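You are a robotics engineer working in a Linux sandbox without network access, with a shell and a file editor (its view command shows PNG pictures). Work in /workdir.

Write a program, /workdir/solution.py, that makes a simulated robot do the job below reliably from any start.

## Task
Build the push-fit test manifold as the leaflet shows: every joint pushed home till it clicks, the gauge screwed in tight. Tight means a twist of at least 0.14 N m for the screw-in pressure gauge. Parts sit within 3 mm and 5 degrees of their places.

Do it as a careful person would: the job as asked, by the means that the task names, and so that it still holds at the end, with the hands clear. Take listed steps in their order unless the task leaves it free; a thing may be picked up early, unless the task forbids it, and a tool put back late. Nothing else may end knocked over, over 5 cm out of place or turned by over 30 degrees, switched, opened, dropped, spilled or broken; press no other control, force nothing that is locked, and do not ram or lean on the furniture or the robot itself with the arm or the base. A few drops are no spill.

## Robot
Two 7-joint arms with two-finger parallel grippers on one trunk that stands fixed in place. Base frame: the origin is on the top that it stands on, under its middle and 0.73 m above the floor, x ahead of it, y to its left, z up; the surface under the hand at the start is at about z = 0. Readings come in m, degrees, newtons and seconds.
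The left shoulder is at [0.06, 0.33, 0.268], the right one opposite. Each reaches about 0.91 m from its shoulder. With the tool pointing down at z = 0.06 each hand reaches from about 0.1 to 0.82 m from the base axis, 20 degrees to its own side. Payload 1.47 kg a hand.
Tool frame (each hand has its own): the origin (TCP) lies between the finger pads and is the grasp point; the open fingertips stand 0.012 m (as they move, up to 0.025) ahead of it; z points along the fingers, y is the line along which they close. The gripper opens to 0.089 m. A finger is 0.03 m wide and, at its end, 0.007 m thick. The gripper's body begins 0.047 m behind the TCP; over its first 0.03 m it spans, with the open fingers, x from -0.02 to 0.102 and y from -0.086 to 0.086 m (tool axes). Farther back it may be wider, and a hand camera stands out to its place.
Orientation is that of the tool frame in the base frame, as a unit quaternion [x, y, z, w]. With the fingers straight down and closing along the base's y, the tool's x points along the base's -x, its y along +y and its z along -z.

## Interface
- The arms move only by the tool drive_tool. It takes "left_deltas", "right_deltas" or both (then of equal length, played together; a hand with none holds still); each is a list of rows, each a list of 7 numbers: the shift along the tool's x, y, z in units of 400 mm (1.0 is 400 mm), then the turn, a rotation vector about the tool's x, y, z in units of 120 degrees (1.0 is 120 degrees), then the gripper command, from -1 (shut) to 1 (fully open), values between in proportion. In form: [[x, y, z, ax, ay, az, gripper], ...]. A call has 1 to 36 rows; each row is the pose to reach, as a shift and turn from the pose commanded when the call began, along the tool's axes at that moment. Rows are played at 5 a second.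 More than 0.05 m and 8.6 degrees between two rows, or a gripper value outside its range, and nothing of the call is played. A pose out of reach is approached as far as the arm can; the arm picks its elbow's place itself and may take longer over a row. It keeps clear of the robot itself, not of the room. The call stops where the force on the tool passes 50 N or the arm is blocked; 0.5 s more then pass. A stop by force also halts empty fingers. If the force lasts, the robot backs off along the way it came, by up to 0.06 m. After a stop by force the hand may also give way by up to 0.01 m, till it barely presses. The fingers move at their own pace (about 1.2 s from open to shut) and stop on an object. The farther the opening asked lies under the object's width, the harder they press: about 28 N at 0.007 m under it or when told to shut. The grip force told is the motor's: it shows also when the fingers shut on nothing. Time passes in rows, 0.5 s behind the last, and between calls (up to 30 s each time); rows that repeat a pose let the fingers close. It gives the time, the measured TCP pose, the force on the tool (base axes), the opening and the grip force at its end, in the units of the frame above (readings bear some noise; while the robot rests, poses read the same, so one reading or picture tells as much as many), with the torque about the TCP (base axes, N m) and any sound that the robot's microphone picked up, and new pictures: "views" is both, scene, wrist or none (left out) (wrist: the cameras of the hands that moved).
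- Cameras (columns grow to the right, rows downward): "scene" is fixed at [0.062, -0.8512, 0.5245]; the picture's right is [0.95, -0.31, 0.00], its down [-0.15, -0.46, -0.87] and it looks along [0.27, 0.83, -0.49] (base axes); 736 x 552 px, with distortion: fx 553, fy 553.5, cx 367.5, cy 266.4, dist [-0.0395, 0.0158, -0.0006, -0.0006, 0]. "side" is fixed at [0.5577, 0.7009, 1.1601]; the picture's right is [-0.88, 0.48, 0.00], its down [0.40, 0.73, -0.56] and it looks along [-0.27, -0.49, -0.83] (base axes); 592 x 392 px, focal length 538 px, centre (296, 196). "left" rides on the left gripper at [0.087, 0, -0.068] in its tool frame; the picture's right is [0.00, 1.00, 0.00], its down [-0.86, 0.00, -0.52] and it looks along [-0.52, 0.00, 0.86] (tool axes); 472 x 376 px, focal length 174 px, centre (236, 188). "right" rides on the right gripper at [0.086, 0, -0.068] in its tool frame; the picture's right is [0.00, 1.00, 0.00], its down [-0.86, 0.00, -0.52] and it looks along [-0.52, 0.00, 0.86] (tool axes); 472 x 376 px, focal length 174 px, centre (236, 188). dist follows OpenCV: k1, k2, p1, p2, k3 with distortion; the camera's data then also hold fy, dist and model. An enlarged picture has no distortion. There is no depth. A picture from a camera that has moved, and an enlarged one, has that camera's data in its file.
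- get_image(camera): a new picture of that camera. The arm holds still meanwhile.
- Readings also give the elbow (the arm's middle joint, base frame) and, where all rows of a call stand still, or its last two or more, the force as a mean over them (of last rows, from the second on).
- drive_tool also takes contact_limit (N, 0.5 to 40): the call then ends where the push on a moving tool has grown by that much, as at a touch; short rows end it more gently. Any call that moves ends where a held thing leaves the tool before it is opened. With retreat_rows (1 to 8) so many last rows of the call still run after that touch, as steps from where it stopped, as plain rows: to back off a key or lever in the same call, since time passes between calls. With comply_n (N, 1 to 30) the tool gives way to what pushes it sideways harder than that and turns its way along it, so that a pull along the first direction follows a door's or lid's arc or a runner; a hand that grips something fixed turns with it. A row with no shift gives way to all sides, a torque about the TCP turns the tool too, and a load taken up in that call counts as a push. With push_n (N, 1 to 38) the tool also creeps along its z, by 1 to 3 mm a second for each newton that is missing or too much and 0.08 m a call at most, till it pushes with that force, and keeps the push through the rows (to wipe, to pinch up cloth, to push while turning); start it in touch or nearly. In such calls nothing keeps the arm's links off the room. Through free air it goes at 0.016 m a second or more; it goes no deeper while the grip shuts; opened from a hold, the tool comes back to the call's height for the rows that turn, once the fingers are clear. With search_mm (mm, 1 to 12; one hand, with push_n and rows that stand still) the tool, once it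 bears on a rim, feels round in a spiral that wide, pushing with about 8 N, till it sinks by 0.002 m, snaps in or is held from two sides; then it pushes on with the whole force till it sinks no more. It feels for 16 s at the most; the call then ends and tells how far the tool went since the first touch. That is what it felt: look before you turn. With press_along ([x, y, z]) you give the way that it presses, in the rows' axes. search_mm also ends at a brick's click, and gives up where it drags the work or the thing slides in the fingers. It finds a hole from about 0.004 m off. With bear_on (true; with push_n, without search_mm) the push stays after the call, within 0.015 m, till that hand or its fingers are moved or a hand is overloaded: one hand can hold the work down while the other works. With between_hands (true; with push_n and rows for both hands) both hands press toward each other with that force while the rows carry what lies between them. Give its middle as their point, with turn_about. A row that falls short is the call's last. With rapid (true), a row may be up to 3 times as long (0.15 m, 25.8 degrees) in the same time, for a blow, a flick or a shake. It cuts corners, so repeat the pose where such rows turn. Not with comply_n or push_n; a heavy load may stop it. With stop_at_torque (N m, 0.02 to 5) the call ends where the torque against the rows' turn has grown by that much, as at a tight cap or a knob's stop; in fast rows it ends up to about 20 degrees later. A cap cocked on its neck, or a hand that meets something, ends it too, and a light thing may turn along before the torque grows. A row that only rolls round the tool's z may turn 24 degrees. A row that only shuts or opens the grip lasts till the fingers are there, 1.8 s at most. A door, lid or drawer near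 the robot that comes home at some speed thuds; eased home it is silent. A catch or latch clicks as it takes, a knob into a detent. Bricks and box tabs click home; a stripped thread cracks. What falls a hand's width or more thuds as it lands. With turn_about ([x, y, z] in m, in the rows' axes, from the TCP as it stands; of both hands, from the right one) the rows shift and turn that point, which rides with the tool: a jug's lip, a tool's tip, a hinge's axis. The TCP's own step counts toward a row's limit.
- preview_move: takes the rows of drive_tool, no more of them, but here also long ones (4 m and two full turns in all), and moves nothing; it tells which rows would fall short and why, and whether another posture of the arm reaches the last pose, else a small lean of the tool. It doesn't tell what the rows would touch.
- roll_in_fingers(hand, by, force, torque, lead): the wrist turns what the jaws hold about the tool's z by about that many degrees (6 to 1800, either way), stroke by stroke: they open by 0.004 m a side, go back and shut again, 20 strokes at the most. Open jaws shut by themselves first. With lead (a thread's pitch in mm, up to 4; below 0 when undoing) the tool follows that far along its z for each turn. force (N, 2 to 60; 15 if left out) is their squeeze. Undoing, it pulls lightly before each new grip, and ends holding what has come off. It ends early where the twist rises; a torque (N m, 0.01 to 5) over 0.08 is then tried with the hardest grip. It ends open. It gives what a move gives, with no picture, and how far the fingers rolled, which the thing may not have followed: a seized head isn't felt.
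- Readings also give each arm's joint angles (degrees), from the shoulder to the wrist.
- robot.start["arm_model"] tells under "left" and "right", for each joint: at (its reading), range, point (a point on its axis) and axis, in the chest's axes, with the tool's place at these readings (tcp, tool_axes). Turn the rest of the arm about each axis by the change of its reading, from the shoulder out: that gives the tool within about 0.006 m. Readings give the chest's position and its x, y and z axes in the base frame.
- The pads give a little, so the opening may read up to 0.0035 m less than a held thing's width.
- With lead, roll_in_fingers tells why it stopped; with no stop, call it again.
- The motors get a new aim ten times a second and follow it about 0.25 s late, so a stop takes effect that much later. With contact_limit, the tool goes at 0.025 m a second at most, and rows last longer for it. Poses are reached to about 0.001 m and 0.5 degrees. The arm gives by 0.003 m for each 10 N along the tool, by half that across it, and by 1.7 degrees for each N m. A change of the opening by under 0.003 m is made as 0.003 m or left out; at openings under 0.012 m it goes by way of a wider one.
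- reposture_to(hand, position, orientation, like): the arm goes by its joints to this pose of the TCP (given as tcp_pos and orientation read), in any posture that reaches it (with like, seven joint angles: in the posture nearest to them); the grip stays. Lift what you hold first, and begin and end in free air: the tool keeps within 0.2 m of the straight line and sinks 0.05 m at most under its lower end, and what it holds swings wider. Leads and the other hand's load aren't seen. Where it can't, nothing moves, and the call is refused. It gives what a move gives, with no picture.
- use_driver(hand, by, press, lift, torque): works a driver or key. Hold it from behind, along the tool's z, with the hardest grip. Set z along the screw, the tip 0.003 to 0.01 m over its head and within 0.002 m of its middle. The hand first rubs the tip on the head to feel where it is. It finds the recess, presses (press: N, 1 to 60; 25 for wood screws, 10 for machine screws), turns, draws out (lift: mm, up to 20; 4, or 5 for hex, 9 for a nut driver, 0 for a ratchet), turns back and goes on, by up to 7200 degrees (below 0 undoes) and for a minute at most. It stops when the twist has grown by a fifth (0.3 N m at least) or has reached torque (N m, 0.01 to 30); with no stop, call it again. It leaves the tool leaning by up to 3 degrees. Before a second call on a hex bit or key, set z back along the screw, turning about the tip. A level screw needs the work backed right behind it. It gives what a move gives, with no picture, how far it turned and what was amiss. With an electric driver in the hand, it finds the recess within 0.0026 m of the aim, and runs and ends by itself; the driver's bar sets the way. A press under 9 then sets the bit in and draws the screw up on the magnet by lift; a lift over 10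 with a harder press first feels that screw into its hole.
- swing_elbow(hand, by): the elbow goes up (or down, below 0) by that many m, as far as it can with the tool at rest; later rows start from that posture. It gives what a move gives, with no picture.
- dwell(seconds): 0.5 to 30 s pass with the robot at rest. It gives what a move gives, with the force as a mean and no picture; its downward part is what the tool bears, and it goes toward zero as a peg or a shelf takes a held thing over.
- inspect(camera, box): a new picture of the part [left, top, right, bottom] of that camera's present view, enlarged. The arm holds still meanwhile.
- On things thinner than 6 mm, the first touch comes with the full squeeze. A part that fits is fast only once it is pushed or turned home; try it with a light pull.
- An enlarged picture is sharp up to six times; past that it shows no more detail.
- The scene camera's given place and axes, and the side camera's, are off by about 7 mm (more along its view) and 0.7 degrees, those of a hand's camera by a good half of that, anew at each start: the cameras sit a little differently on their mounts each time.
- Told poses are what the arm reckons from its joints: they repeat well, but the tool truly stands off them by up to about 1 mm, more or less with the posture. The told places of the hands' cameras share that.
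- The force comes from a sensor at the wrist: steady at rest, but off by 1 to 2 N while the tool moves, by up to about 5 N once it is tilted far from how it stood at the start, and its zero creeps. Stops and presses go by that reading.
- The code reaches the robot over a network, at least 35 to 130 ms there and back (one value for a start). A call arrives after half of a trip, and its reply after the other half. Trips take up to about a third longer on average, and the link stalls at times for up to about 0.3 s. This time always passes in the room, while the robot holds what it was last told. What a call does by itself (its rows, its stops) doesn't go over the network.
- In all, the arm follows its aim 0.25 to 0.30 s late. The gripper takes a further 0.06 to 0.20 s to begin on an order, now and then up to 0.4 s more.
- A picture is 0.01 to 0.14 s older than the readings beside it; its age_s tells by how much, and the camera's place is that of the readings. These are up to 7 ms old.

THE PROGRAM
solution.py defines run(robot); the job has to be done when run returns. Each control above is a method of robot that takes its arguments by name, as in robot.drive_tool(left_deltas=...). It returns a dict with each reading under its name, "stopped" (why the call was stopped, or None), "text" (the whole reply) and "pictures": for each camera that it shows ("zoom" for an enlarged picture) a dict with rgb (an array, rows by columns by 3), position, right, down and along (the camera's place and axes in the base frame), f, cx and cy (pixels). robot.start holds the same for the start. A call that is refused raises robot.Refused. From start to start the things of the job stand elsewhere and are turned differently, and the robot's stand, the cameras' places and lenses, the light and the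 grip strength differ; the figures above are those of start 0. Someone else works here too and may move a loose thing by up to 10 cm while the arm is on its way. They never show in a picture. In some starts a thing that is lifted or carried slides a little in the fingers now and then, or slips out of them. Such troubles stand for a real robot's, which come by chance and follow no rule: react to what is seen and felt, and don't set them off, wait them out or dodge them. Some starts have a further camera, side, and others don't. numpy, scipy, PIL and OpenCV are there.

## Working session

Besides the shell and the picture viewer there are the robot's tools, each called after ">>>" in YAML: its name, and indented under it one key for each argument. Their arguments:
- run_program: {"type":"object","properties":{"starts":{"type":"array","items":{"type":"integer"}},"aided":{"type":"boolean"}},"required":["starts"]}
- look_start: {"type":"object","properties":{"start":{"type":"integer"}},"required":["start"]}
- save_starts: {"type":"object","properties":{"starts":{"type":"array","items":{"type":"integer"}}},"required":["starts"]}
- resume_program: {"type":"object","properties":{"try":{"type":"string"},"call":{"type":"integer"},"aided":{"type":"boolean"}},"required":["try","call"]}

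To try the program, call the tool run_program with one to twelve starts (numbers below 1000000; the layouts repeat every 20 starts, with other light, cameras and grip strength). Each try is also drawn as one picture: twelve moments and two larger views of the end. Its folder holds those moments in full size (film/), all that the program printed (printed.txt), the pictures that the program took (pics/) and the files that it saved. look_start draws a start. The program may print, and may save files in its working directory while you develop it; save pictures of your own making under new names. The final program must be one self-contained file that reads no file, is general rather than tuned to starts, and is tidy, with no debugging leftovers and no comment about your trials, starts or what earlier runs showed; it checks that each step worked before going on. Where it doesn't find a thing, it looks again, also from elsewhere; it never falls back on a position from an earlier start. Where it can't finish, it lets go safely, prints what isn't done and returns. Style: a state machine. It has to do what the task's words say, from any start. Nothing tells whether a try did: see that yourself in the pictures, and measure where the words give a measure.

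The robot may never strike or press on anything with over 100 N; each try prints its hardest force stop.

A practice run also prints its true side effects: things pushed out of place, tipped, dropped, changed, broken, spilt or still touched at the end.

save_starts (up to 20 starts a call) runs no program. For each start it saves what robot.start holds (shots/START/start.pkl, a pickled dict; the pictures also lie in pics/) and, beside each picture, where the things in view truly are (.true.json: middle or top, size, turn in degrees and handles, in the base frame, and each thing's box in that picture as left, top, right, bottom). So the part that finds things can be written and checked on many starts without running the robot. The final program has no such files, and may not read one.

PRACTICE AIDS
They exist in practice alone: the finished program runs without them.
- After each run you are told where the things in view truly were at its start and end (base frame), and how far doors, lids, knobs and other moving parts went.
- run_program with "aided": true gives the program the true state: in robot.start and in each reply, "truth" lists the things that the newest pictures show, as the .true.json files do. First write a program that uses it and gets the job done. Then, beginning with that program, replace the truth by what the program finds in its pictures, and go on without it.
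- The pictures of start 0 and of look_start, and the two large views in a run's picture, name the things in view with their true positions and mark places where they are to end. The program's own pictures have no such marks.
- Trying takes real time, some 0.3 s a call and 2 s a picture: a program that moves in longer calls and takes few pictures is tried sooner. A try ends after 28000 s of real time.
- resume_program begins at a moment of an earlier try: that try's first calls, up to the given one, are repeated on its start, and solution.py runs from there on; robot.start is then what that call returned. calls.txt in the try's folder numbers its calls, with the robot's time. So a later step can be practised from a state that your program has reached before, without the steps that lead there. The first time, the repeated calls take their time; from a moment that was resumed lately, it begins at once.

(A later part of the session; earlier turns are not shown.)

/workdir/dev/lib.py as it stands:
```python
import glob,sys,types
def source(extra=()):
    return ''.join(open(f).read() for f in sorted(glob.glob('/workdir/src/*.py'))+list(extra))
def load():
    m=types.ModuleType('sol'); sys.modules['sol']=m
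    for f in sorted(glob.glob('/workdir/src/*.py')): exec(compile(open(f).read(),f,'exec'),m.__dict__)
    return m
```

```bash
cd /workdir && cat src/40_vision.py
```

```text
# ---------------------------------------------------------------------------
# Seeing: colours, painting the shapes into a picture, matching and fitting
# ---------------------------------------------------------------------------

# Each colour's shades: mean and spread of (log red/green, log blue/green, log brightness) after white balance.
SHADES = (('table',  (-0.18, 0.20, 4.50), (0.045, 0.045, 0.45)),
          ('white',  (0.00, 0.00, 5.10), (0.035, 0.035, 0.35)),
          ('white',  (0.06, -0.12, 4.58), (0.03, 0.035, 0.18)),
          ('grey',   (-0.03, 0.045, 4.60), (0.025, 0.025, 0.30)),
          ('black',  (0.00, 0.01, 3.50), (0.06, 0.06, 0.42)),
          ('wood',   (0.24, -0.37, 4.65), (0.04, 0.06, 0.32)),
          ('wood',   (0.17, -0.255, 4.92), (0.025, 0.03, 0.18)),
          ('copper', (0.47, -0.28, 4.40), (0.09, 0.09, 0.40)),
          ('copper', (0.62, -0.60, 4.15), (0.12, 0.22, 0.30)),
          ('copper', (0.26, -0.15, 5.10), (0.10, 0.07, 0.25)),
          ('brass',  (0.17, -0.52, 4.30), (0.05, 0.09, 0.40)),
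          ('brass',  (0.10, -0.40, 5.10), (0.04, 0.12, 0.25)),
          ('red',    (1.02, -0.03, 4.20), (0.17, 0.08, 0.35)),
          ('green',  (-0.53, -0.50, 4.10), (0.15, 0.14, 0.40)),
          ('blue',   (-0.34, 0.53, 4.30), (0.09, 0.09, 0.40)),
          ('blue',   (-0.08, 0.38, 4.10), (0.10, 0.09, 0.30)),
          ('yellow', (0.16, -1.20, 4.60), (0.05, 0.28, 0.40)),
          ('bore',   (0.90, -0.08, 2.70), (0.30, 0.14, 0.35)),
          ('bore',   (0.35, -0.42, 3.25), (0.08, 0.10, 0.40)))
NAMES = list(dict.fromkeys(name for name, _, _ in SHADES)) + ['chrome', 'hidden']
AKIN = {'table': {'black': 0.7, 'grey': 0.7}, 'white': {'grey': 0.7}, 'grey': {'white': 0.5, 'black': 0.5},
        'black': {'grey': 0.3, 'bore': 0.7}, 'wood': {'brass': 0.6, 'copper': 0.3, 'bore': 0.5},
        'copper': {'wood': 0.25, 'red': 0.3, 'white': 0.2}, 'brass': {'yellow': 0.7, 'wood': 0.6},
        'yellow': {'brass': 0.5}, 'blue': {'table': 0.15}, 'bore': {'black': 0.9, 'copper': 0.4, 'red': 0.6},
        'chrome': {'white': 0.9, 'grey': 0.9, 'black': 0.9, 'table': 0.4, 'wood': 0.4}}
KINSHIP = np.float32([[name == other or AKIN.get(name, {}).get(other, 0) for other in NAMES] for name in NAMES])


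def tones(rgb):
    """(log red/green, log blue/green, log brightness) of each pixel."""
    red, green, blue = cv2.split(np.log(np.asarray(rgb, np.float32) + 8))
    return cv2.merge([red - green, blue - green, (red + green + blue) / 3])


def at_pixels(image, pixels):
    return image[tuple(np.round(pixels).astype(int).T[::-1])]


@dataclass
class Lens:
    """What has been learned about one camera."""
    correction: np.ndarray = field(default_factory=lambda: np.eye(4))
    white: np.ndarray = field(default_factory=lambda: np.zeros(3, np.float32))
    table: np.ndarray = field(default_factory=lambda: np.array(SHADES[0][1]))

    def balance(self, rgb, pixels):
        """From the pixels of a wide picture that show the bench: white is its pale things, the table the rest."""
        seen = tones(cv2.blur(rgb, (3, 3)))
        middle = seen.shape[1] // 2
        housing = np.median(seen[-30:-4, middle - 45:middle + 45], axis=(0, 1))
        bench = seen[pixels[:, 1], pixels[:, 0]]
        tinted = bench[np.linalg.norm(bench[:, :2] - housing[:2], axis=1) > 0.12]
        trials = tinted[::1 + len(tinted) // 200]
        alike = np.linalg.norm(tinted[:, :2] - trials[:, None, :2], axis=-1) < 0.07
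        table = np.median(tinted[alike[alike.sum(1).argmax()]], 0)
        pale = bench[(np.linalg.norm(bench[:, :2] - housing[:2], axis=1) < 0.12) & (bench[:, 2] > table[2] + 0.35)]
        self.white[:2] = (np.median(pale, 0) if len(pale) > 200 else housing)[:2]
        self.table[:2] = (table - self.white)[:2]


class View:
    """A picture with its camera. Pixel coordinates count from the first pixel's middle."""

    def __init__(self, tone, told, lens, focal, centre, scenery=(), swivel=np.eye(4)):
        self.tone, self.told, self.lens, self.swivel = tone, told, lens, swivel
        self.focal, self.centre, self.scenery = focal, np.asarray(centre, float), list(scenery)
        self._shares = None

    @classmethod
    def of(cls, picture, lens, scenery=()):
        told = frame(picture['position'], np.transpose([picture[axis] for axis in ('right', 'down', 'along')]))
        return cls(tones(picture['rgb']) - lens.white, told, lens, picture['f'],
                   (picture['cx'] - 0.5, picture['cy'] - 0.5), scenery)

    @property
    def pose(self):
        return self.told @ self.lens.correction @ self.swivel

    @property
    def size(self):
        return np.array(self.tone.shape[1::-1])

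    def project(self, points):
        local = carry(inverse(self.pose), points)
        return self.centre + self.focal * local[..., :2] / np.maximum(local[..., 2:], 1e-3)

    def shows(self, point, border=0):
        pixel = self.project(point)
        return bool(((pixel >= border) & (pixel < self.size - border)).all())

    def at_height(self, pixel, height):
        """Where the pixel's ray meets the level plane."""
        pose = self.pose
        ray = pose[:3, :3] @ np.r_[(pixel - self.centre) / self.focal, 1]
        return pose[:3, 3] + ray * (height - pose[2, 3]) / min(ray[2], -0.05)

    def grain(self, point):
        """Metres per pixel at the point."""
        return carry(inverse(self.pose), point)[2] / self.focal

    def facing(self, point, half, grain):
        """The part of this view round a point, as a camera turned toward it would show it."""
        toward = carry(inverse(self.told @ self.lens.correction), point)
        right = unit(np.cross((0, 1, 0), toward))
        swivel = frame(axes=np.transpose([right, np.cross(unit(toward), right), unit(toward)]))
        focal, middle = np.linalg.norm(toward) / grain, int(half / grain)
        inner = np.array([[self.focal, 0, self.centre[0]], [0, self.focal, self.centre[1]], [0, 0, 1]])
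        outer = np.array([[focal, 0, middle], [0, focal, middle], [0, 0, 1]])
        warp = inner @ (inverse(self.swivel) @ swivel)[:3, :3] @ np.linalg.inv(outer)
        blur = max(1, int(round(grain / self.grain(point))))
        tone = cv2.warpPerspective(cv2.blur(self.tone, (blur | 1, blur | 1)), warp, (2 * middle + 1,) * 2,
                                   flags=cv2.INTER_LINEAR | cv2.WARP_INVERSE_MAP, borderValue=(0, 0, -9))
        return View(tone, self.told, self.lens, focal, (middle, middle), self.scenery, swivel)

    def valid(self):
        return self.tone[..., 2] > 1.5

    def shares(self):
        """For each of NAMES, how well each pixel passes for that colour, from 0 to 1."""
        if self._shares is None:
            smooth = cv2.GaussianBlur(self.tone, (0, 0), 0.7)
            odds = np.zeros((len(NAMES), *smooth.shape[:2]), np.float32)
            for name, mean, spread in SHADES:
                apart = (smooth - np.float32(self.lens.table if name == 'table' else mean)) / np.float32(spread)
                odds[NAMES.index(name)] += (1 + (apart * apart).sum(-1) / 6) ** -4.5 / float(np.prod(spread)) ** 0.7
            odds /= odds.sum(0) + 0.02
            self._shares = np.tensordot(KINSHIP, odds, 1)
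        return self._shares


def paint(view, bodies):
    """Paints the bodies from far to near. Gives each pixel's index into the strokes (-1: none), and the
    strokes as (body, piece, the outline's corners in the body's frame, the same in pixels)."""
    camera, strokes = inverse(view.pose), []
    for body in bodies:
        to_camera = camera @ body.pose
        for piece in body.pieces:
            corners = np.maximum(piece.corners, (-1, -1, body.sunk)) if body.sunk else piece.corners
            local = carry(to_camera, corners)
            ahead = local[:, 2] > 0.01
            if not ahead.any():
                continue
            distance = np.linalg.norm(local.mean(0))
            if not ahead.all():
                front, back = local[ahead, None], local[None, ~ahead]
                cuts = front + (back - front) * (front[..., 2:] - 0.01) / (front[..., 2:] - back[..., 2:])
                local = np.vstack([local[ahead], cuts.reshape(-1, 3)])
                corners = carry(inverse(to_camera), local)
            pixels = view.centre + view.focal * local[:, :2] / local[:, 2:]
            if (pixels.max(0) < 0).any() or (pixels.min(0) > view.size).any():
                continue
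            hull = cv2.convexHull(pixels.astype(np.float32), returnPoints=False)[:, 0]
            strokes.append(((body.front, piece.layer, -distance), (body, piece, corners[hull], pixels[hull])))
    strokes = [stroke for _, stroke in sorted(strokes, key=lambda entry: entry[0])]
    canvas = np.full(view.tone.shape[:2], -1, np.int16)
    for index, (_, _, _, pixels) in enumerate(strokes):
        cv2.fillConvexPoly(canvas, np.round(np.clip(pixels, -3e4, 3e4) * 8).astype(np.int32), index, shift=3)
    return canvas, strokes


def colour_numbers(strokes):
    """Each stroke's place in NAMES; the last entry stands for the bare table."""
    return np.array([NAMES.index(piece.colour) for _, piece, _, _ in strokes] + [0])


def unexplained(view, known, slack):
    """How far each pixel differs from what the known bodies, give or take the slack in pixels, would show.
    Also: which pixels can be seen at all."""
    canvas, strokes = paint(view, list(known) + view.scenery)
    expected, shares = colour_numbers(strokes)[canvas], view.shares()
    disc = cv2.getStructuringElement(cv2.MORPH_ELLIPSE, (2 * max(1, int(round(slack))) + 1,) * 2)
    explained = np.zeros(canvas.shape, np.float32)
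    for number in np.unique(expected):
        nearby = cv2.dilate((expected == number).astype(np.uint8), disc)
        explained += nearby * (1 if NAMES[number] == 'hidden' else shares[number])
    covered = np.array([body.front > 0 for body, _, _, _ in strokes] + [False])[canvas]
    visible = view.valid() & ~covered & (expected != NAMES.index('hidden'))
    return np.clip(1 - explained, 0, 1) * visible, visible


def blobs(view, colour, known, least_area, height):
    """Places at the given height where a patch of the colour shows that the known bodies do not explain."""
    middle = view.at_height(view.size / 2, height)
    strange, _ = unexplained(view, known, 0.003 / view.grain(middle))
    mask = (strange * view.shares()[NAMES.index(colour)] > 0.4).astype(np.uint8)
    mask = cv2.morphologyEx(mask, cv2.MORPH_OPEN, np.ones((3, 3), np.uint8))
    _, _, stats, centres = cv2.connectedComponentsWithStats(mask)
    found = []
    for area, centre in zip(stats[1:, cv2.CC_STAT_AREA], centres[1:]):
        place = view.at_height(centre, height)
        if area * view.grain(place) ** 2 > least_area:
            found.append((area * view.grain(place) ** 2, place))
    return [place for _, place in ranked(found)]


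def match(view, body, guesses, known, window, grain):
    """Slides each guessed pose of the body over the view by up to the window.
    Gives (score, pose) for each guess; a score of 1 is a perfect likeness."""
    corners = np.vstack([piece.corners for piece in body.pieces if piece.colour != 'hidden'])
    local_middle = (corners.min(0) + corners.max(0)) / 2
    middles = np.array([carry(guess, local_middle) for guess in guesses])
    half = np.linalg.norm(corners - local_middle, axis=1).max() + np.ptp(middles, axis=0).max() + 5 * grain
    wide = view.facing(middles.mean(0), half + window, grain)
    steps = int(window / grain)
    inner = wide.tone[steps:wide.size[1] - steps, steps:wide.size[0] - steps]
    narrow = View(inner, wide.told, wide.lens, wide.focal, wide.centre - steps, swivel=wide.swivel)
    strange, visible = unexplained(wide, known, max(1.0, 0.002 / grain))
    shares = wide.shares()
    own = sorted({NAMES.index(piece.colour) for piece in body.pieces} - {NAMES.index('hidden')})
    gains = {number: (shares[number] * (1.2 + 0.8 * strange) - 1) * visible for number in own}
    alike = sum(shares[number] for number in own if NAMES[number] not in ('black', 'chrome', 'bore'))
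    overflow = -np.clip(alike, 0.4, 1) * strange
    results = []
    for guess, middle in zip(guesses, middles):
        canvas, strokes = paint(narrow, [Body(body.name, body.pieces, [], pose=guess, sunk=body.sunk)])
        painted = np.where(canvas >= 0, colour_numbers(strokes)[canvas], -1)
        shown = ((painted >= 0) & (painted != NAMES.index('hidden'))).astype(np.uint8)
        rim = cv2.dilate(shown, np.ones((9, 9), np.uint8)) * (1 - cv2.dilate((canvas >= 0).astype(np.uint8), None))
        total, weights = 1.5 * likeness(overflow, rim), 0
        scores = 0
        for number in own:
            area = painted == number
            if area.any():
                weights += np.sqrt(area.sum())
                scores = scores + np.sqrt(area.sum()) * likeness(gains[number], area)
        total = total + scores / max(weights, 1)
        row, column = np.unravel_index(total.argmax(), total.shape)
        moved = wide.at_height(wide.project(middle) + (column - steps, row - steps), middle[2]) - middle
        results.append((float(total.max()), shift(*moved) @ guess))
    return results


def best(entries):
    """The entry with the highest score, which comes first in each."""
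    return max(entries, key=lambda entry: entry[0])


def ranked(entries):
    return sorted(entries, key=lambda entry: -entry[0])


def likeness(gain, area):
    """The mean gain under the area, for each way of laying the area on it."""
    return cv2.matchTemplate(np.float32(gain), np.float32(area), cv2.TM_CCORR) / max(area.sum(), 1)


class Outline:
    """Points on a body's visible edges in one view, and the edges that the picture has across each."""

    def __init__(self, view, body, others, reach):
        self.view, self.body = view, body
        canvas, strokes = paint(view, [body] + [other for other in others if other is not body] + view.scenery)
        numbers = colour_numbers(strokes)
        points, normals, owners = [np.zeros((0, 3))], [np.zeros((0, 2))], [np.zeros(0, int)]
        for index, (owner, piece, corners, pixels) in enumerate(strokes):
            if owner is not body or piece.colour == 'hidden' or len(pixels) < 3:
                continue
            sides = np.roll(pixels, -1, 0) - pixels
            lengths = np.linalg.norm(sides, axis=1)
            ends = np.cumsum(lengths)
            along = np.arange(1.0, ends[-1], max(3.0, ends[-1] / 250))
            side = np.searchsorted(ends, along)
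            share = (1 - (ends[side] - along) / lengths[side])[:, None]
            points.append(corners[side] + share * (np.roll(corners, -1, 0) - corners)[side])
            normals.append(unit(sides[side]) @ [[0, -1], [1, 0]])
            owners.append(np.full(len(side), index))
        points, normals, owners = np.vstack(points), np.vstack(normals), np.concatenate(owners)
        pixels = view.project(carry(body.pose, points))
        inside = ((pixels > 4) & (pixels < view.size - 5)).all(1)
        if body.sunk:       # the line where it enters a hole is no edge of its own
            inside &= points[:, 2] > body.sunk + 0.5 * MM
        points, normals, owners, pixels = points[inside], normals[inside], owners[inside], pixels[inside]
        within, beyond = (at_pixels(canvas, pixels + offset * normals) for offset in (-1.3, 2.2))
        same_body = np.array([owner is body for owner, _, _, _ in strokes] + [False])[beyond]
        keep = (within == owners) & (beyond < owners) & ~(same_body & (numbers[beyond] == numbers[owners]))
        keep &= at_pixels(view.valid(), pixels)
        self.points, self.normals, self.pixels, self.start = points[keep], normals[keep], pixels[keep], body.pose
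        self.outer, self.swell = ~same_body[keep], 0.0      # blur and shading make a body look thicker or thinner
        self.coaxial = np.array([piece.coaxial for _, piece, _, _ in strokes], bool)[owners[keep], None]
        self.grain = view.grain(carry(body.pose, self.points).mean(0)) if keep.any() else 1.0
        self.offsets, self.evidence = self.edges(numbers[owners[keep]], numbers[beyond[keep]], reach)

    def edges(self, colours, backgrounds, reach):
        """Along each normal: where the picture changes, and how much that looks like the change expected."""
        reach = int(reach / self.grain) + 4
        steps = np.arange(-reach - 3, reach + 4, dtype=np.float32)
        if not len(colours):
            return np.zeros((0, 1)), np.zeros((0, 1))
        lines = self.pixels[:, None] + steps[:, None] * self.normals[:, None]
        across = self.normals[:, None] @ [[0, 1], [-1, 0]]

        def sample(image, rows=slice(None)):
            return sum(cv2.remap(image, np.float32(lines[rows] + side * across[rows]), None, cv2.INTER_LINEAR,
                                 borderMode=cv2.BORDER_REPLICATE) for side in (-1.2, 0, 1.2)) / 3

        tone = sample(self.view.tone)
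        level = np.exp(tone[..., 2:] - 4.6)
        values = np.concatenate([1.5 * tone[..., :2] * level, level], -1)
        change = np.linalg.norm(values[:, 2:] - values[:, :-2], axis=-1) / 2
        before, here, after = change[:, 1:-3], change[:, 2:-2], change[:, 3:-1]
        peak = (here > before) & (here >= after) & (tone[:, 3:-3, 2] > 1.5)
        offsets = steps[3:-3] + np.where(peak, 0.5 * (after - before) / np.maximum(2 * here - before - after, 1e-6), 0)
        own, behind = np.zeros((2,) + tone.shape[:2])
        for share, numbers in ((own, colours), (behind, backgrounds)):
            for number in np.unique(numbers):
                share[numbers == number] = sample(self.view.shares()[number], numbers == number)
        ending = own[:, 1:-5] * (1 - own[:, 5:-1]) * (0.4 + 0.6 * behind[:, 5:-1])
        return offsets, peak * here ** 2 / (here ** 2 + 0.03 ** 2) * (0.15 + 0.85 * ending)

    def travel(self):
        """How far each point has gone along its normal, in pixels, since the outline was taken."""
        pose = self.body.pose
        points = np.where(self.coaxial, carry(rolled_like(pose, self.start), self.points), carry(pose, self.points))
        return ((self.view.project(points) - self.pixels) * self.normals).sum(1) + self.outer * self.swell / self.grain

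    def pull(self, width):
        """For each point the way to the edges within about the width, in metres, and how sure that is."""
        apart = (self.offsets - self.travel()[:, None]) * self.grain
        weights = self.evidence * np.exp(-0.5 * (apart / max(width, 0.7 * self.grain)) ** 2)
        total = weights.sum(1)
        return (weights * apart).sum(1) / np.maximum(total, 1e-9), total / (total + 0.12)


class Unknown:
    """A pose to be fitted: it may shift (mm) and turn (degrees) by about the given amounts in the anchor's axes.
    The roll about the anchor's z comes first, so that it tilts nothing."""

    def __init__(self, owner, attribute, shifts, turns, anchor=np.eye(4)):
        self.owner, self.attribute, self.anchor = owner, attribute, anchor
        self.base = inverse(anchor) @ getattr(owner, attribute)
        self.spread = np.r_[np.broadcast_to(shifts, 3) * MM, np.radians(np.broadcast_to(turns, 3))]

    def put(self, amounts):
        *change, roll = amounts * self.spread
        change = nudge([*change, 0]) @ nudge([0, 0, 0, 0, 0, roll])
        setattr(self.owner, self.attribute, self.anchor @ change @ self.base)


def fit(pairs, unknowns, others, widths):
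    """Moves the unknowns till the bodies' edges lie on those in the views; pairs are (view, body).
    The widths (mm) narrow the search step by step. Gives each pair's share of edge points that found an edge."""
    amounts = np.zeros(6 * len(unknowns) + len(pairs))

    def travel(values):
        for unknown, row in zip(unknowns, values[len(pairs):].reshape(-1, 6)):
            unknown.put(row)
        for outline, value in zip(outlines, values):
            outline.swell = value * max(0.1 * MM, 0.5 * outline.grain)
        return np.concatenate([outline.travel() * outline.grain for outline in outlines])

    for width in np.multiply(widths, MM):
        outlines = [Outline(view, body, others, 2.5 * width) for view, body in pairs]
        slopes = np.array([travel(amounts + 0.01 * probe) for probe in np.eye(len(amounts))])
        slopes = (slopes - travel(amounts)) / 0.01
        # Neighbouring edge points err alike, so each outline counts as a few dozen measurements.
        trust = np.concatenate([np.full(len(outline.points), 30 / max(len(outline.points), 60)
                                        / max(0.25 * width, 0.6 * outline.grain, 0.15 * MM) ** 2)
                                for outline in outlines])
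        for _ in range(6):
            ways, sure = (np.concatenate(parts) for parts in zip(*(outline.pull(width) for outline in outlines)))
            weighted = slopes * (sure * trust)
            amounts = amounts + np.linalg.solve(weighted @ slopes.T + np.eye(len(amounts)), weighted @ ways - amounts)
            travel(amounts)
    return [float(outline.pull(0.35 * MM)[1].sum() / max(len(outline.points), 20)) for outline in outlines]
```

```bash
cd /workdir && cat src/80_job.py
```

```text
# ---------------------------------------------------------------------------
# The job
# ---------------------------------------------------------------------------

THREAD_PITCH = 1.4      # mm
TIGHT = 0.2             # N m; the task asks for 0.14 at least
LEAST_TURNED = 1150     # degrees; the thread has nearly four turns, so a gauge that is tight sooner has jammed
HARDEST_PUSH = 37       # N
SIDEWAYS_GIVE = 0.15 * MM   # how far the arm gives for each newton across the tool
MOST_SETBACKS = 12      # for one step


class Job:
    """A state machine: each state is a method that gives the next state, or None at the end.

    survey > calibrate > [search >] next_step
    next_step > [search >] approach > grip > set_down > next_step, for a part that would get shut in
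    next_step > [search >] approach > grip [> set_down > approach > grip] > carry > align > seat
              > push or screw > release > check [> press, twist or take_out > ...] > next_step
    next_step > check [> press or twist > check] > next_step, once all is mounted: for the valve's lever,
              and for the top of each stack if a joint has been heard to come apart
    next_step > finish
    A setback in any state leads to recover, and too many in one step lead to give_up.
    """

    def __init__(self, robot):
        self.link, self.bench = Link(robot), Bench()
        self.hands = right, left = Hand(self.link, 'right'), Hand(self.link, 'left')
        right.other, left.other = left, right
        self.planner = Planner(self.bench, self.hands)
        self.overviews, self.setbacks, self.presses = [], 0, 0
        self.unweighed = set(STEPS)                 # parts that may yet have to be moved ahead of their turn
        self.sought = set()                         # parts that the last search did not find
        self.rechecks = ['shut-off valve']          # what later steps may have disturbed
        self.shaken = set()                         # tops of stacks in which a joint may have come apart
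        self.part = self.joint = None               # the step in hand
        self.early = False                          # the part is only being moved, ahead of its turn
        self.hand = self.watcher = None             # who does it, and who looks on from the side
        self.view = None                            # the newest picture of the part where it lies
        self.staging = False                        # the part has to be set down and taken anew
        self.seen = None                            # the joint as the working hand finds it
        self.seated = self.fast = False             # the part stands in its joint; it has clicked or is tight
        self.turned = 0                             # how far the gauge has been screwed in, in degrees

    def run(self):
        state = self.survey
        while state is not None:
            try:
                state = state()
            except Setback as setback:
                print(f'{state.__name__}: {setback}')
                self.setbacks += 1
                state = self.recover
            if self.setbacks > MOST_SETBACKS:
                self.setbacks, state = 0, self.give_up

    # ----- getting about -----

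    def travel(self, move):
        """Takes the hand along a clear way to the pose above the move's goal."""
        hand = move.hand
        hand.entered = None
        if hand.load is None:
            hand.set_opening(min(move.opening, hand.opening))
        for direct in (True, False, False):
            solids = self.bench.solids(hand.load) + hand.other.solids()
            way = hand.arm.route(hand.posture, move.posture, solids, hand.spheres(), self.planner.random, direct)
            if way is None:
                break
            with suppress(NoWay):
                for posture in way[:-1]:
                    hand.reposture(posture, hand.arm.tcp(posture))
                hand.reposture(move.posture, move.above)
                hand.opening = move.opening if hand.load is None else hand.opening
                hand.entered = move
                return hand.move(move.above)
        raise NoWay(f'no clear way for the {hand.side} arm')

    def take_first(self, moves):
        """Travels the first of the moves that has a clear way, after the other hand has made room."""
        for move in itertools.islice((move for move in moves if not move.is_like(self.planner.barred)), 4):
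            with suppress(NoWay):
                self.make_room(move.hand)
                self.travel(move)
                return move
            self.planner.barred.append(move)
        raise NoWay('no way to get a hand there')

    def rest(self, hand):
        if hand.load is None and hand.rest is not None and np.abs(hand.posture - hand.rest).max() > 0.15:
            pose = hand.arm.tcp(hand.rest)
            self.travel(Move(hand, pose, pose, hand.rest, 0, hand.opening))

    def make_room(self, hand):
        """Sends the other hand to its rest; where this one bars its way, this one goes first."""
        try:
            self.rest(hand.other)
        except NoWay:
            self.rest(hand)
            self.rest(hand.other)

    def aim_at(self, hands, target, distance, azimuths, slants):
        """Brings the camera of one of the hands near the target. Gives that hand."""
        return self.take_first(cheapest_first(
            move for hand in hands for move in self.planner.viewpoints(hand, target, distance, azimuths, slants))).hand

    # ----- states: finding things -----

    def survey(self):
        """Looks over the bench from above with both hands and finds the table and what stands fixed on it."""
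        for hand in sorted(self.hands, key=lambda hand: abs(hand.pose[1, 3])):
            self.travel(self.planner.perch(hand, 0.29 + 0.01 * (self.setbacks % 4), (0.29, 0.33, 0.25)))
        self.overviews = [hand.overview() for hand in self.hands]
        self.bench.find_table(self.overviews)
        for name in self.bench.fixtures:
            if not self.bench.find_fixture(name, self.overviews):
                raise Setback(f'the {name} was not found')
        self.bench.surveyed = True
        for hand in self.hands:
            hand.rest = self.planner.perch(hand, 0.22, (0.52, 0.48, 0.44, 0.40)).posture
        return self.calibrate

    def calibrate(self):
        """Learns how each hand's camera sits on its mount, and where the manifold is, from views of it."""
        manifold, pairs = self.bench.fixtures['manifold'], []
        marks = [(x, y, z) for y in TEES.values() for x, z in ((0, TEE_TOP), (-31, 20))]
        tees = carry(manifold.pose, np.multiply(marks, MM))
        for hand, overview in zip(self.hands, self.overviews):
            outward, views = np.sign(hand.arm.shoulder[1]), [overview]
            for azimuth in (190, 280, 10):
                azimuths = outward * (azimuth + np.array([0, -15, 15, -30, 30]))
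                views.append(self.aim_at([hand], tees.mean(0), 0.27, azimuths, (19, 2, 39)).look(tees, 0.02))
            pairs += [(view, manifold) for view in views]
        for widths in ((6, 3, 1.5), (1, 0.6)):
            fit(pairs, [Unknown(hand.lens, 'correction', 4, 0.5) for hand in self.hands]
                + [Unknown(manifold, 'pose', (6, 6, 0), (0, 0, 1), manifold.pose)], [], widths)
        for name in ('board', 'rack', 'leaflet'):
            body = self.bench.fixtures[name]
            fit([(view, body) for view in self.overviews], [Unknown(body, 'pose', (8, 8, 0), (0, 0, 2), body.pose)],
                self.bench.known(), (5, 2.5, 1.2))
        for part in self.bench.missing():
            self.bench.find_part(part, self.overviews)
        self.overviews = []
        return self.search

    def next_step(self):
        bench, self.setbacks, self.presses = self.bench, 0, 0
        self.planner.start_afresh()
        to_do = [name for name in STEPS if name not in bench.mounted]
        if self.link.pops and not to_do:
            self.link.pops, self.shaken = 0, set(STEPS) - set(STEPS.values())
            self.rechecks += sorted(self.shaken)
        if not to_do + self.rechecks:
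            return self.finish
        self.part = self.part_to_move(to_do[1:])
        self.early = self.part is not None
        if not self.early:
            self.part = bench.parts[to_do[0] if to_do else self.rechecks.pop()]
        self.joint = bench.joint(self.part)
        self.seated = self.fast = self.part.name in bench.mounted
        return self.check if self.seated else self.search

    def part_to_move(self, later):
        """A part of the later steps that would get shut in where it lies and can be taken now, or None."""
        for name in [name for name in later if name in self.unweighed]:
            part = self.bench.parts[name]
            if part.pose is None or not self.planner.gets_shut_in(part):
                self.unweighed.remove(name)
            elif self.planner.best_pick(part, to_mount=False):
                self.unweighed.remove(name)
                return part
        return None

    def search(self):
        """Looks for missing parts from close by: where they were, at the rack, then all over the table."""
        bench = self.bench
        places = [(place, (19, 2, 39)) for name, place in bench.last_seen.items() if bench.parts[name].pose is None]
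        if any(map(is_pipe, bench.missing())):
            places.append((bench.fixtures['rack'].point(0.05), (44, 30)))
        grid = [np.array([x, y, 0])
                for x in (0.08, 0.26, 0.44, 0.6, -0.08) for y in (-0.16, 0.16, -0.36, 0.36, 0, -0.55, 0.55)]
        grid.sort(key=lambda place: np.linalg.norm(place - places[0][0]) if places else 0)
        places += [(place, (19, 2, 39)) for place in grid if bench.on_table(place)]
        for turned, (place, slants) in itertools.product((0, 150), places):
            if self.part not in bench.missing() and (turned or self.sought.issuperset(bench.missing())):
                break
            with suppress(NoWay):
                self.search_at(place, turned + np.arange(180, 540, 30), slants)
        self.sought = set(bench.missing())
        if self.part in self.sought:
            self.setbacks += 5
            raise Setback(f'the {self.part.name} was not found')
        return self.next_step if self.part is None else self.approach

    def search_at(self, place, azimuths, slants):
        """Looks round the place, and at whatever may be a missing part there also from another side."""
        hand, leads = self.aim_at(self.hands, place, 0.3, azimuths, slants), []
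        view = hand.look(place, 0.14)
        for part in self.bench.missing():
            for score, pose, _ in ranked(self.bench.sightings(part, view, True))[:2]:
                if score > FAINT:
                    middle = carry(pose, part.length / 2 * UP)
                    leads.append((score, part, middle, hand.look(middle, part.length / 2 + 0.035)))
        for _, part, middle, first in ranked(leads):
            if part.pose is None:
                azimuths = bearing(first.pose[:3, 3] - middle) + np.array([120, -120, 150, -150, 90, -90, 180, 60, -60])
                hand = self.aim_at(self.hands, middle, 0.23, azimuths, (38, 28, 50))
                self.bench.identify(part, [first, hand.look(middle, part.length / 2 + 0.045)], middle)

    # ----- states: taking a part -----

    def approach(self):
        """Brings a hand over the part and makes sure, from close by, how the part lies."""
        part = self.part
        for attempt in range(8):
            move = self.planner.best_pick(part, to_mount=not self.early)
            if move is None:
                self.planner.start_afresh()
                self.setbacks += 2
                self.bench.lose(part)
                raise NoWay(f'no way to take the {part.name}')
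            with suppress(NoWay):
                self.hand, self.staging, planned = self.take_first([move]).hand, move.staging, part.pose
                self.examine()
                distance, degrees = move.follow(part, planned)
                if distance < max(2, attempt + 1) * MM and degrees < 4 + attempt:
                    return self.grip
                self.hand.entered = None
        raise Setback(f'the {part.name} could not be approached')

    def leniency(self):
        """A part that keeps being found again where it was is hard to make out; less is then asked of its looks."""
        return 0.05 * max(0, self.setbacks - 2)

    def examine(self):
        part = self.part
        self.view = self.hand.look(part.middle(), part.length / 2 + 0.03)
        if not self.bench.confirm(part, self.view, self.leniency()):
            raise Setback(f'the {part.name} is no longer where it was')

    def grip(self):
        """Goes down to the part, with a last look on the way, grips it and lifts it."""
        hand, part = self.hand, self.part
        move, planned = hand.entered, part.pose
        hand.go(way_out(move.goal, RISE), stride=0.02, rest=1)
        view = hand.look(part.middle(), part.length / 2 + 0.01)
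        rating = self.bench.settle(part, view, self.view) + self.bench.resemblance(part, view)
        sideways = np.cross((part.pose - planned)[:3, 3], unit(part.middle() - view.pose[:3, 3]))
        if rating < -0.15 - 3 * self.leniency() or np.linalg.norm(sideways) > 0.005:
            part.pose = planned
            raise Setback(f'the {part.name} has moved')
        move.follow(part, planned)
        self.close_in()
        if not hand.back_out():
            raise Setback('the lift was stopped')
        self.check_load()
        return self.set_down if self.staging else self.carry

    def close_in(self):
        hand, move = self.hand, self.hand.entered
        hand.go(lifted(move.goal, 0.028))
        if not hand.move(move.goal, stride=0.003, contact_limit=6):
            if np.linalg.norm((hand.pose - move.goal)[:3, 3]) > 0.003:
                self.planner.barred.append(move)
                raise Setback(f'the fingers met something on their way down to the {self.part.name}')
            hand.go(lifted(hand.pose, 0.001))
        hand.take(self.part, move.grasp)

    def check_load(self):
        """Makes sure that the part is still between the fingers, and finds how it sits there.
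        Says whether it sits as before."""
        self.hand.confirm_hold()
        view = self.hand.look([self.part.point(0), self.part.point(self.part.length)], 0.015)
        return self.hand.find_load([view], []) < 0.0025

    def bring(self, plan):
        """Carries the part by one of the planned moves, and plans anew if it has slid on the way."""
        for _ in range(3):
            move = self.take_first(plan())
            if self.check_load():
                break
        return move

    def set_down(self):
        """Sets the part down where it can be taken the right way."""
        self.put_on_table(lambda: self.planner.useful_stagings(self.hand))
        self.setbacks += 1
        self.examine()
        return self.next_step if self.early else self.approach

    def put_on_table(self, plan):
        hand = self.hand
        move = self.bring(plan)
        hand.go(way_out(move.goal, RISE), stride=0.02, rest=1)
        if hand.move(lifted(move.goal, 0.006), stride=0.004, contact_limit=6):
            hand.move(lifted(move.goal, -0.005), stride=0.001, contact_limit=3)
        hand.confirm_hold()
        hand.let_go(move.opening)
        hand.back_out()

    # ----- states: mounting it -----

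    def carry(self):
        """Brings the part over its joint, and the free hand's camera to the side of it."""
        hand, part = self.hand, self.part
        self.bring(lambda: self.planner.mountings(hand, part, inverse(hand.in_tool), hand.span))
        self.watcher = None
        with suppress(NoWay):
            self.watcher = self.take_first(self.planner.side_views(hand, self.joint)).hand
        return self.align

    def sight_joint(self):
        """Finds how the part sits in the fingers and where its joint is, from both in the same pictures."""
        hand, part, mouth = self.hand, self.part, self.joint.mouth
        hand.confirm_hold()
        points = [part.point(0), part.point(min(part.length, 0.05)), mouth, mouth - 0.015 * UP]
        views = [each.look(points, part.radius + 0.008) for each in (hand, self.watcher) if each is not None]
        host = replace(self.joint.host)
        others = self.bench.known(self.joint.host) + [host]
        unknowns = [Unknown(host, 'pose', (1, 1, 0.7), 0, shift(*mouth))]
        unknowns += [Unknown(view, 'told', slack, 0.12, view.told) for view, slack in zip(views, (0.3, 1.5))]
        fit([(view, host) for view in views], unknowns, others, (2.5, 1.2, 0.6, 0.3))
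        hand.find_load(views, others)
        heading = bearing(part.pose[:3, 0])
        if has_lever(part) and abs(wrapped(heading - self.joint.heading)) < 7:
            heading = self.joint.heading
        self.seen = replace(self.joint, mouth=carry(host.pose @ inverse(self.joint.host.pose), mouth), heading=heading)

    def held_at(self, height, aside=(0, 0)):
        """The tool's pose that puts the held part's end so high above the joint's mouth."""
        return shift(*aside) @ self.seen.place(height, self.seen.heading) @ inverse(self.hand.in_tool)

    def offset(self):
        """From the joint's mouth to the held part's end."""
        return self.part.pose[:3, 3] - self.seen.mouth

    def align(self):
        """Lines the part up over its joint."""
        for height in (0.008, 0.004, 0.004, 0.004):
            self.sight_joint()
            if self.offset()[2] < 0.01 and np.linalg.norm(self.offset()[:2]) < 0.001 and lean(self.part.pose) < 1.2:
                break
            self.hand.go(self.held_at(height), stride=0.01, rest=1)
        return self.seat

    def seat(self):
        """Lowers the part gently; where it lands on the rim, tries again a little aside."""
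        hand, inside = self.hand, 0.0025 if is_gauge(self.part) else 0.006
        self.link.clicks = self.turned = 0
        for aside in [(0, 0)] + [(turn('z', angle) @ spot(1.5, 0))[:2, 3] for angle in range(0, 360, 60)]:
            hand.go(self.held_at(0.003, aside), stride=0.01, rest=1)
            hand.tare()
            hand.move(self.held_at(-inside - 0.0035, aside), stride=0.001, contact_limit=9)
            hand.confirm_hold()
            if self.offset()[2] < -inside:
                return self.screw if is_gauge(self.part) else self.push
        raise Setback(f'the {self.part.name} does not go in')

    def bear_down(self, home):
        """Pushes straight down, harder step by step, till the joint clicks or the tool is well past its home pose.
        In a shaken stack more joints than one may be open, so a click does not end it there.
        The loaded arm drifts sideways and leans the stack, so it eases off back on the joint's axis."""
        hand = self.hand
        for _ in range(16):
            clicked = self.link.clicks and self.part.name not in self.shaken
            if clicked or hand.force[2] > HARDEST_PUSH or hand.pose[2, 3] < home[2, 3] - 0.0035:
                break
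            aside = 0.6 * (home - hand.pose)[:2, 3] if hand.load is None else SIDEWAYS_GIVE * hand.force[:2]
            hand.move(shift(*aside, -0.002) @ hand.aim)
        self.fast |= self.link.clicks > 0
        hand.move(lifted(home, (hand.pose - home)[2, 3]), stride=0.005)

    def push(self):
        """Pushes the part home as far as the grip allows: it may slide between the pads first."""
        hand = self.hand
        home = lifted(hand.aim, (self.held_at(-self.joint.depth) - hand.aim)[2, 3])
        hand.move(home, stride=0.002, contact_limit=15)
        self.bear_down(home)
        if not self.fast and not all(map(self.is_held_sideways, (-1, 1))):
            raise Setback(f'the {self.part.name} has missed its joint')
        return self.release

    def is_held_sideways(self, side):
        hand, middle = self.hand, self.hand.aim
        free = hand.move(middle @ shift(y=0.008 * side), stride=0.001, contact_limit=3.5)
        hand.move(middle)
        return not free

    def roll_gauge(self, sense, **options):
        """Rolls the gauge in (1) or out (-1) between the fingers. Gives the reason why that stopped, if any."""
        for _ in range(5):
            angle, stopped = self.hand.roll(by=1800 * sense, lead=THREAD_PITCH * sense, **options)
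            self.turned = max(0, self.turned + angle)
            if stopped:
                return stopped
        return ''

    def screw(self):
        """Screws the gauge in till the twist has risen to the torque asked for."""
        with suppress(NoWay):
            self.rest(self.hand.other)
        self.leave_in_joint()
        self.fast = 'torque asked' in self.roll_gauge(1, torque=TIGHT, force=25)
        return self.release

    def leave_in_joint(self):
        part, self.seated = self.part, True
        part.pose = self.joint.place(-self.joint.depth, bearing(part.pose[:3, 0]))
        part.sunk = self.joint.depth * (is_pipe(part) or is_gauge(part))
        self.hand.let_go()

    def release(self):
        hand = self.hand
        move, hand.entered = hand.entered, None
        self.leave_in_joint()
        hand.set_opening(move.opening)
        hand.go(hand.aim @ shift(z=-DRAW_BACK), stride=0.015)
        return self.check

    def check(self):
        """Sees to what the part in its joint still lacks. A click tells that a push fit is home, and twist and turns
        tell that the gauge is; the lever's heading and a part that is not yet fast are looked at."""
        part = self.part
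        seen = (has_lever(part) or not self.fast) and self.view_mounted()
        if not self.fast and not seen:
            self.seated = False
            self.bench.lose(part)
            raise Setback(f'the {part.name} is not in its joint')
        if part.name in self.shaken:
            return self.press
        if not self.fast:
            return self.twist if is_gauge(part) else self.press if self.presses < 2 else self.take_out
        if is_gauge(part) and part.name not in self.bench.mounted and self.turned < LEAST_TURNED:
            return self.take_out
        if has_lever(part) and abs(self.lever_error()) > min(2 + 0.25 * self.setbacks, 3.5):
            return self.twist
        self.bench.mounted.add(part.name)
        return self.next_step

    def lever_error(self):
        return wrapped(self.joint.heading - bearing(self.part.pose[:3, 0]))

    def view_mounted(self):
        """Whether the part is seen to stand in its joint. Notes its heading."""
        part, joint, host = self.part, self.joint, self.joint.host
        headings, ends = range(0, 360, 10 if has_lever(part) else 360), np.array([joint.mouth, part.point(part.length)])
        sides, slants = np.array([0, -30, 30, -60, 60, -90, 90, -135, 135]), (55, 68, 40)
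        if has_lever(part):     # from high up the lever shows whichever way it faces
            sides, slants = bearing(part.pose[:3, 0]) + sides[:5], (32, 20, 40, 10)
        for first in (0, 90, -90):
            view = self.aim_at(self.hands, ends.mean(0), 0.22, first + sides, slants).look(ends, 0.03)
            guesses = [joint.place(height * MM - joint.depth, heading)
                       for height in (0, 4, 8, 12) for heading in headings]
            found, base = replace(part, front=2), replace(host)
            _, found.pose = best(match(view, found, guesses, self.bench.known(part), 0.002, 0.0007))
            support = fit([(view, found), (view, base)], [Unknown(found, 'pose', (1, 1, 3), (1, 1, 6), found.pose),
                                                          Unknown(view, 'told', 1.0, 0.12, view.told)],
                          self.bench.known(part, host) + [base, found], (2.5, 1.2, 0.6, 0.3))[0]
            if support > 0.4:
                part.pose = joint.place(-joint.depth, bearing(found.pose[:3, 0]))
                return True
        return False

    def press(self):
        """Presses on the part's top with shut fingers till the joint clicks."""
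        move = self.take_first(self.planner.pressings(self.part))
        hand = self.hand = move.hand
        self.link.clicks, self.presses = 0, self.presses + 1
        hand.go(lifted(move.goal, 0.02), stride=0.015, rest=1)
        hand.tare()
        if hand.move(lifted(move.goal, -0.005), stride=0.002, contact_limit=5):
            raise Setback(f'the fingers did not meet the {self.part.name}')
        self.bear_down(move.goal)
        hand.back_out()
        self.shaken.discard(self.part.name)
        if not self.fast:
            self.planner.barred.append(move)
            raise Setback(f'the {self.part.name} did not click')
        return self.check

    def regrip(self, angle):
        """Takes the part anew where it stands, with room to turn it by the angle or a share of it. Gives that."""
        for share in (1, 0.5, 0.25):
            moves = self.planner.turning_picks(self.part, share * angle)
            if moves:
                break
        self.hand = self.take_first(moves).hand
        self.hand.go(way_out(self.hand.entered.goal, RISE), stride=0.02)
        self.close_in()
        return share * angle

    def take_out(self):
        """Takes out a part that will not go home, to mount it afresh. The yellow pipe then was the wrong way up."""
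        self.regrip(0)
        hand, part = self.hand, self.part
        self.setbacks, self.fast = self.setbacks + 1, False
        if is_gauge(part):
            self.roll_gauge(-1, force=40)
            hand.set_opening(0)
        if not hand.move(lifted(hand.aim, 0.008), stride=0.002, contact_limit=12):
            self.fast = not is_gauge(part)      # a push fit that stands a pull is home after all
            return self.release
        self.seated, self.presses = False, 0
        if part.name == 'yellow pipe':
            hand.in_tool = inverse(hand.pose) @ part.reversed()
        hand.back_out()
        self.check_load()
        return self.set_down

    def twist(self):
        """Swivels the valve till its lever faces the dots, or goes on screwing the gauge in."""
        angle = self.regrip(self.lever_error() * has_lever(self.part))
        hand, part, move = self.hand, self.part, self.hand.entered
        self.setbacks += 1
        if is_gauge(part):
            return self.screw
        axis, start = shift(*part.pose[:3, 3]), hand.aim
        steps = np.linspace(0, angle, 3 + int(abs(angle) / 5))
        arc = [axis @ turn('z', step) @ inverse(axis) @ start for step in steps]
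        hand.play(arc[1:] + arc[-1:])
        move.goal, move.above = hand.aim, way_out(hand.aim, LIFT)
        self.leave_in_joint()
        hand.set_opening(move.opening)
        hand.back_out()
        return self.check

    # ----- states: when things go wrong, and the end -----

    def get_clear(self):
        """Notes a part that has fallen, and takes the hands out of whatever they are in."""
        for hand in self.hands:
            fallen = hand.load is not None and not hand.holds()
            at_joint = fallen and np.linalg.norm(self.part.point(0) - self.joint.mouth) < 0.025
            if at_joint or hand.load is not None and self.seated:
                self.leave_in_joint()
            elif fallen:
                self.bench.lose(hand.load)
                hand.let_go(hand.span)
            if hand.entered is not None:
                if hand.load is None:
                    hand.set_opening(hand.entered.opening)
                hand.back_out()

    def recover(self):
        """Goes on from where the step has got to. A grip that keeps failing is given up for a new one."""
        if self.hand is not None and self.hand.entered is not None:
            self.planner.note_failure(self.hand.entered)
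        self.get_clear()
        if self.part is None:
            return self.search if self.hands[0].lens.correction[:3, 3].any() else self.survey
        if self.seated:
            return self.check
        if self.hand is not None and self.hand.load is not None:
            self.check_load()
            change = self.setbacks % 3 == 2 and not self.early
            return self.set_down if self.staging != change else self.carry
        return self.search

    def give_up(self):
        """Lets go safely. A part that could not be moved early is left for its turn, and the job goes on."""
        with suppress(Setback):
            self.get_clear()
        if self.hand is not None and self.hand.load is not None:
            self.planner.start_afresh()
            with suppress(Setback):
                self.put_on_table(lambda: self.planner.stagings(self.hand, fall=np.inf))
        return self.next_step if self.early and all(hand.load is None for hand in self.hands) else self.finish

    def finish(self):
        for hand in self.hands + self.hands[:1]:
            with suppress(Setback):
                self.rest(hand)
        undone = [name for name in STEPS if name not in self.bench.mounted - self.shaken]
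        print('Not done: ' + ', '.join(undone) if undone else 'The manifold is built.')


def run(robot):
    Job(robot).run()
```

```bash
cd /workdir && cat dev/off.py && cat dev/build.py && ls dev runs | head -150
```

```text
import sys,pickle,glob,re,time; sys.path.insert(0,'/workdir/dev')
import lib,viz
S=lib.load(); S.pickle=pickle; S.SNAP=None; exec(compile(open('/workdir/dev/x_run.py').read(),'x_run','exec'),S.__dict__)
globals().update({k:v for k,v in S.__dict__.items() if k[:2]!='__'})
np.set_printoptions(precision=4,suppress=True,linewidth=200)
_E={}
def entries(d):
    if d not in _E:
        _E.clear(); f=open(f'/workdir/runs/{d}/log.pkl','rb'); out=[]
        while True:
            try: out.append(pickle.load(f))
            except (EOFError,pickle.UnpicklingError): break
        _E[d]=out
    return _E[d]
class Done(BaseException): pass
def side_of(kw): return kw.get('hand') or kw.get('camera') or ('left' if 'left_deltas' in kw else 'right')
class Replay:
    class Refused(Exception): pass
    def __init__(s,d,k): s.E=entries(d); s.start=dict(s.E[0][2]); s.k=k
    def __getattr__(s,name):
        def call(**kw):
            for j in range(s.k+1,min(len(s.E),s.k+4)):
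                n,k,r=s.E[j]
                if n==name and side_of(k)==side_of(kw):
                    s.k=j
                    if isinstance(r,str): raise s.Refused(r)
                    return r
            raise Done()
        return call
def snaps(d,state='*'):
    return sorted((int(re.search(r'snap(\d+)_',f)[1]),f) for f in glob.glob(f'/workdir/runs/{d}/snap*_{state}.pkl'))
_job={}
def at(d,call,state='*'):
    f=glob.glob(f'/workdir/runs/{d}/snap{call}_{state}.pkl')[0]; snap=pickle.load(open(f,'rb')); rep=Replay(d,call)
    if 'host' in snap['job']:
        for k in ('joint','seen'):
            if snap['job'][k]: snap['job'][k][2]['host']=snap['job']['host']
        snap['bench']['mounted']=set(snap['bench']['mounted'])
    job=Job(rep); job.link.reading.update(snap['reading']); put_snap(job,snap); return job,rep
def goto(job,rep,k):
    """readings as after logged call k"""
    rep.k=k
    for j in range(k,0,-1):
        if not isinstance(rep.E[j][2],str) and 'left_tcp_pos' in rep.E[j][2]: job.link.reading.update(rep.E[j][2]); break
    for h in job.hands: h.aim=h.pose; h.update()
def show(ims,n=3): viz.save('/workdir/view/a.png',ims,n)
def ov(view,bodies,others=(),text=None,scale=1): return viz.overlay(S,view,bodies,others,scale,text)
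import sys,glob,zlib,base64; sys.path.insert(0,'/workdir/dev')
import lib
# build.py [dbg] [rundir:snapname ...] [extra files]
a=sys.argv[1:]; extra=[]; tail=''
if a and a[0]=='dbg':
    extra=['/workdir/dev/hooks.py','/workdir/dev/x_run.py']; a=a[1:]; snaps=[]
    while a and ':' in a[0]:
        d,c=a[0].split(':'); f=sorted(glob.glob(f'/workdir/runs/{d}/snap{c}*.pkl'))[0]; print(f); snaps.append(base64.b64encode(zlib.compress(open(f,'rb').read())).decode()); a=a[1:]
    tail=f'\nSNAP={snaps!r}\n'
open('/workdir/solution.py','w').write(lib.source(extra+a)+tail)
dev:
build.py
c2.py
ed.py
eps.pkl
fake.py
fm.py
hooks.py
layouts.pkl
lg.sh
lib.py
off.py
ov.py
poses.pkl
replay.py
samples.pkl
seatlog.py
t10.py
t11.py
t12.py
t13.py
t14.py
t15.py
t16.py
t17.py
t18.py
t19.py
t20.py
t21.py
t22.py
t23.py
t24.py
t25.py
t26.py
t27.py
t28.py
t29.py
t3.py
t30.py
t31.py
t32.py
t33.py
t34.py
t35.py
t36.py
t37.py
t38.py
t39.py
t4.py
t40.py
t41.py
t42.py
t43.py
t44.py
t45.py
t46.py
t47.py
t48.py
t49.py
t5.py
t50.py
t51.py
t52.py
t53.py
t54.py
t55.py
t56.py
t57.py
t58.py
t59.py
t6.py
t60.py
t61.py
t62.py
t63.py
t64.py
t65.py
t66.py
t67.py
t68.py
t68s.py
t69.py
t7.py
t70.py
t71.py
t72.py
t73.py
t74.py
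t75.py
t76.py
t77.py
t78.py
t79.py
t8.py
t80.py
t81.py
t82.py
t83.py
t84.py
t85.py
t86.py
t87.py
t88.py
t89.py
t9.py
t90.py
t91.py
t_arm.py
t_v1.py
t_v2.py
viz.py
x_data.py
x_drop.py
x_find.py
x_keep.py
x_leaf.py
x_pop.py
x_ref.py
x_run.py
x_screw.py
x_self.py
x_survey.py
x_turn.py
x_wrong.py

runs:
002_start14
003_start14
004_start2
005_start0
006_start0
007_start0
008_start0
009_start20
009_start31
009_start32
009_start38
010_start43
010_start46
010_start47
010_start49
010_start51
010_start52
010_start54
010_start58
011_start46
011_start47
012_start46
012_start47
013_start100
```

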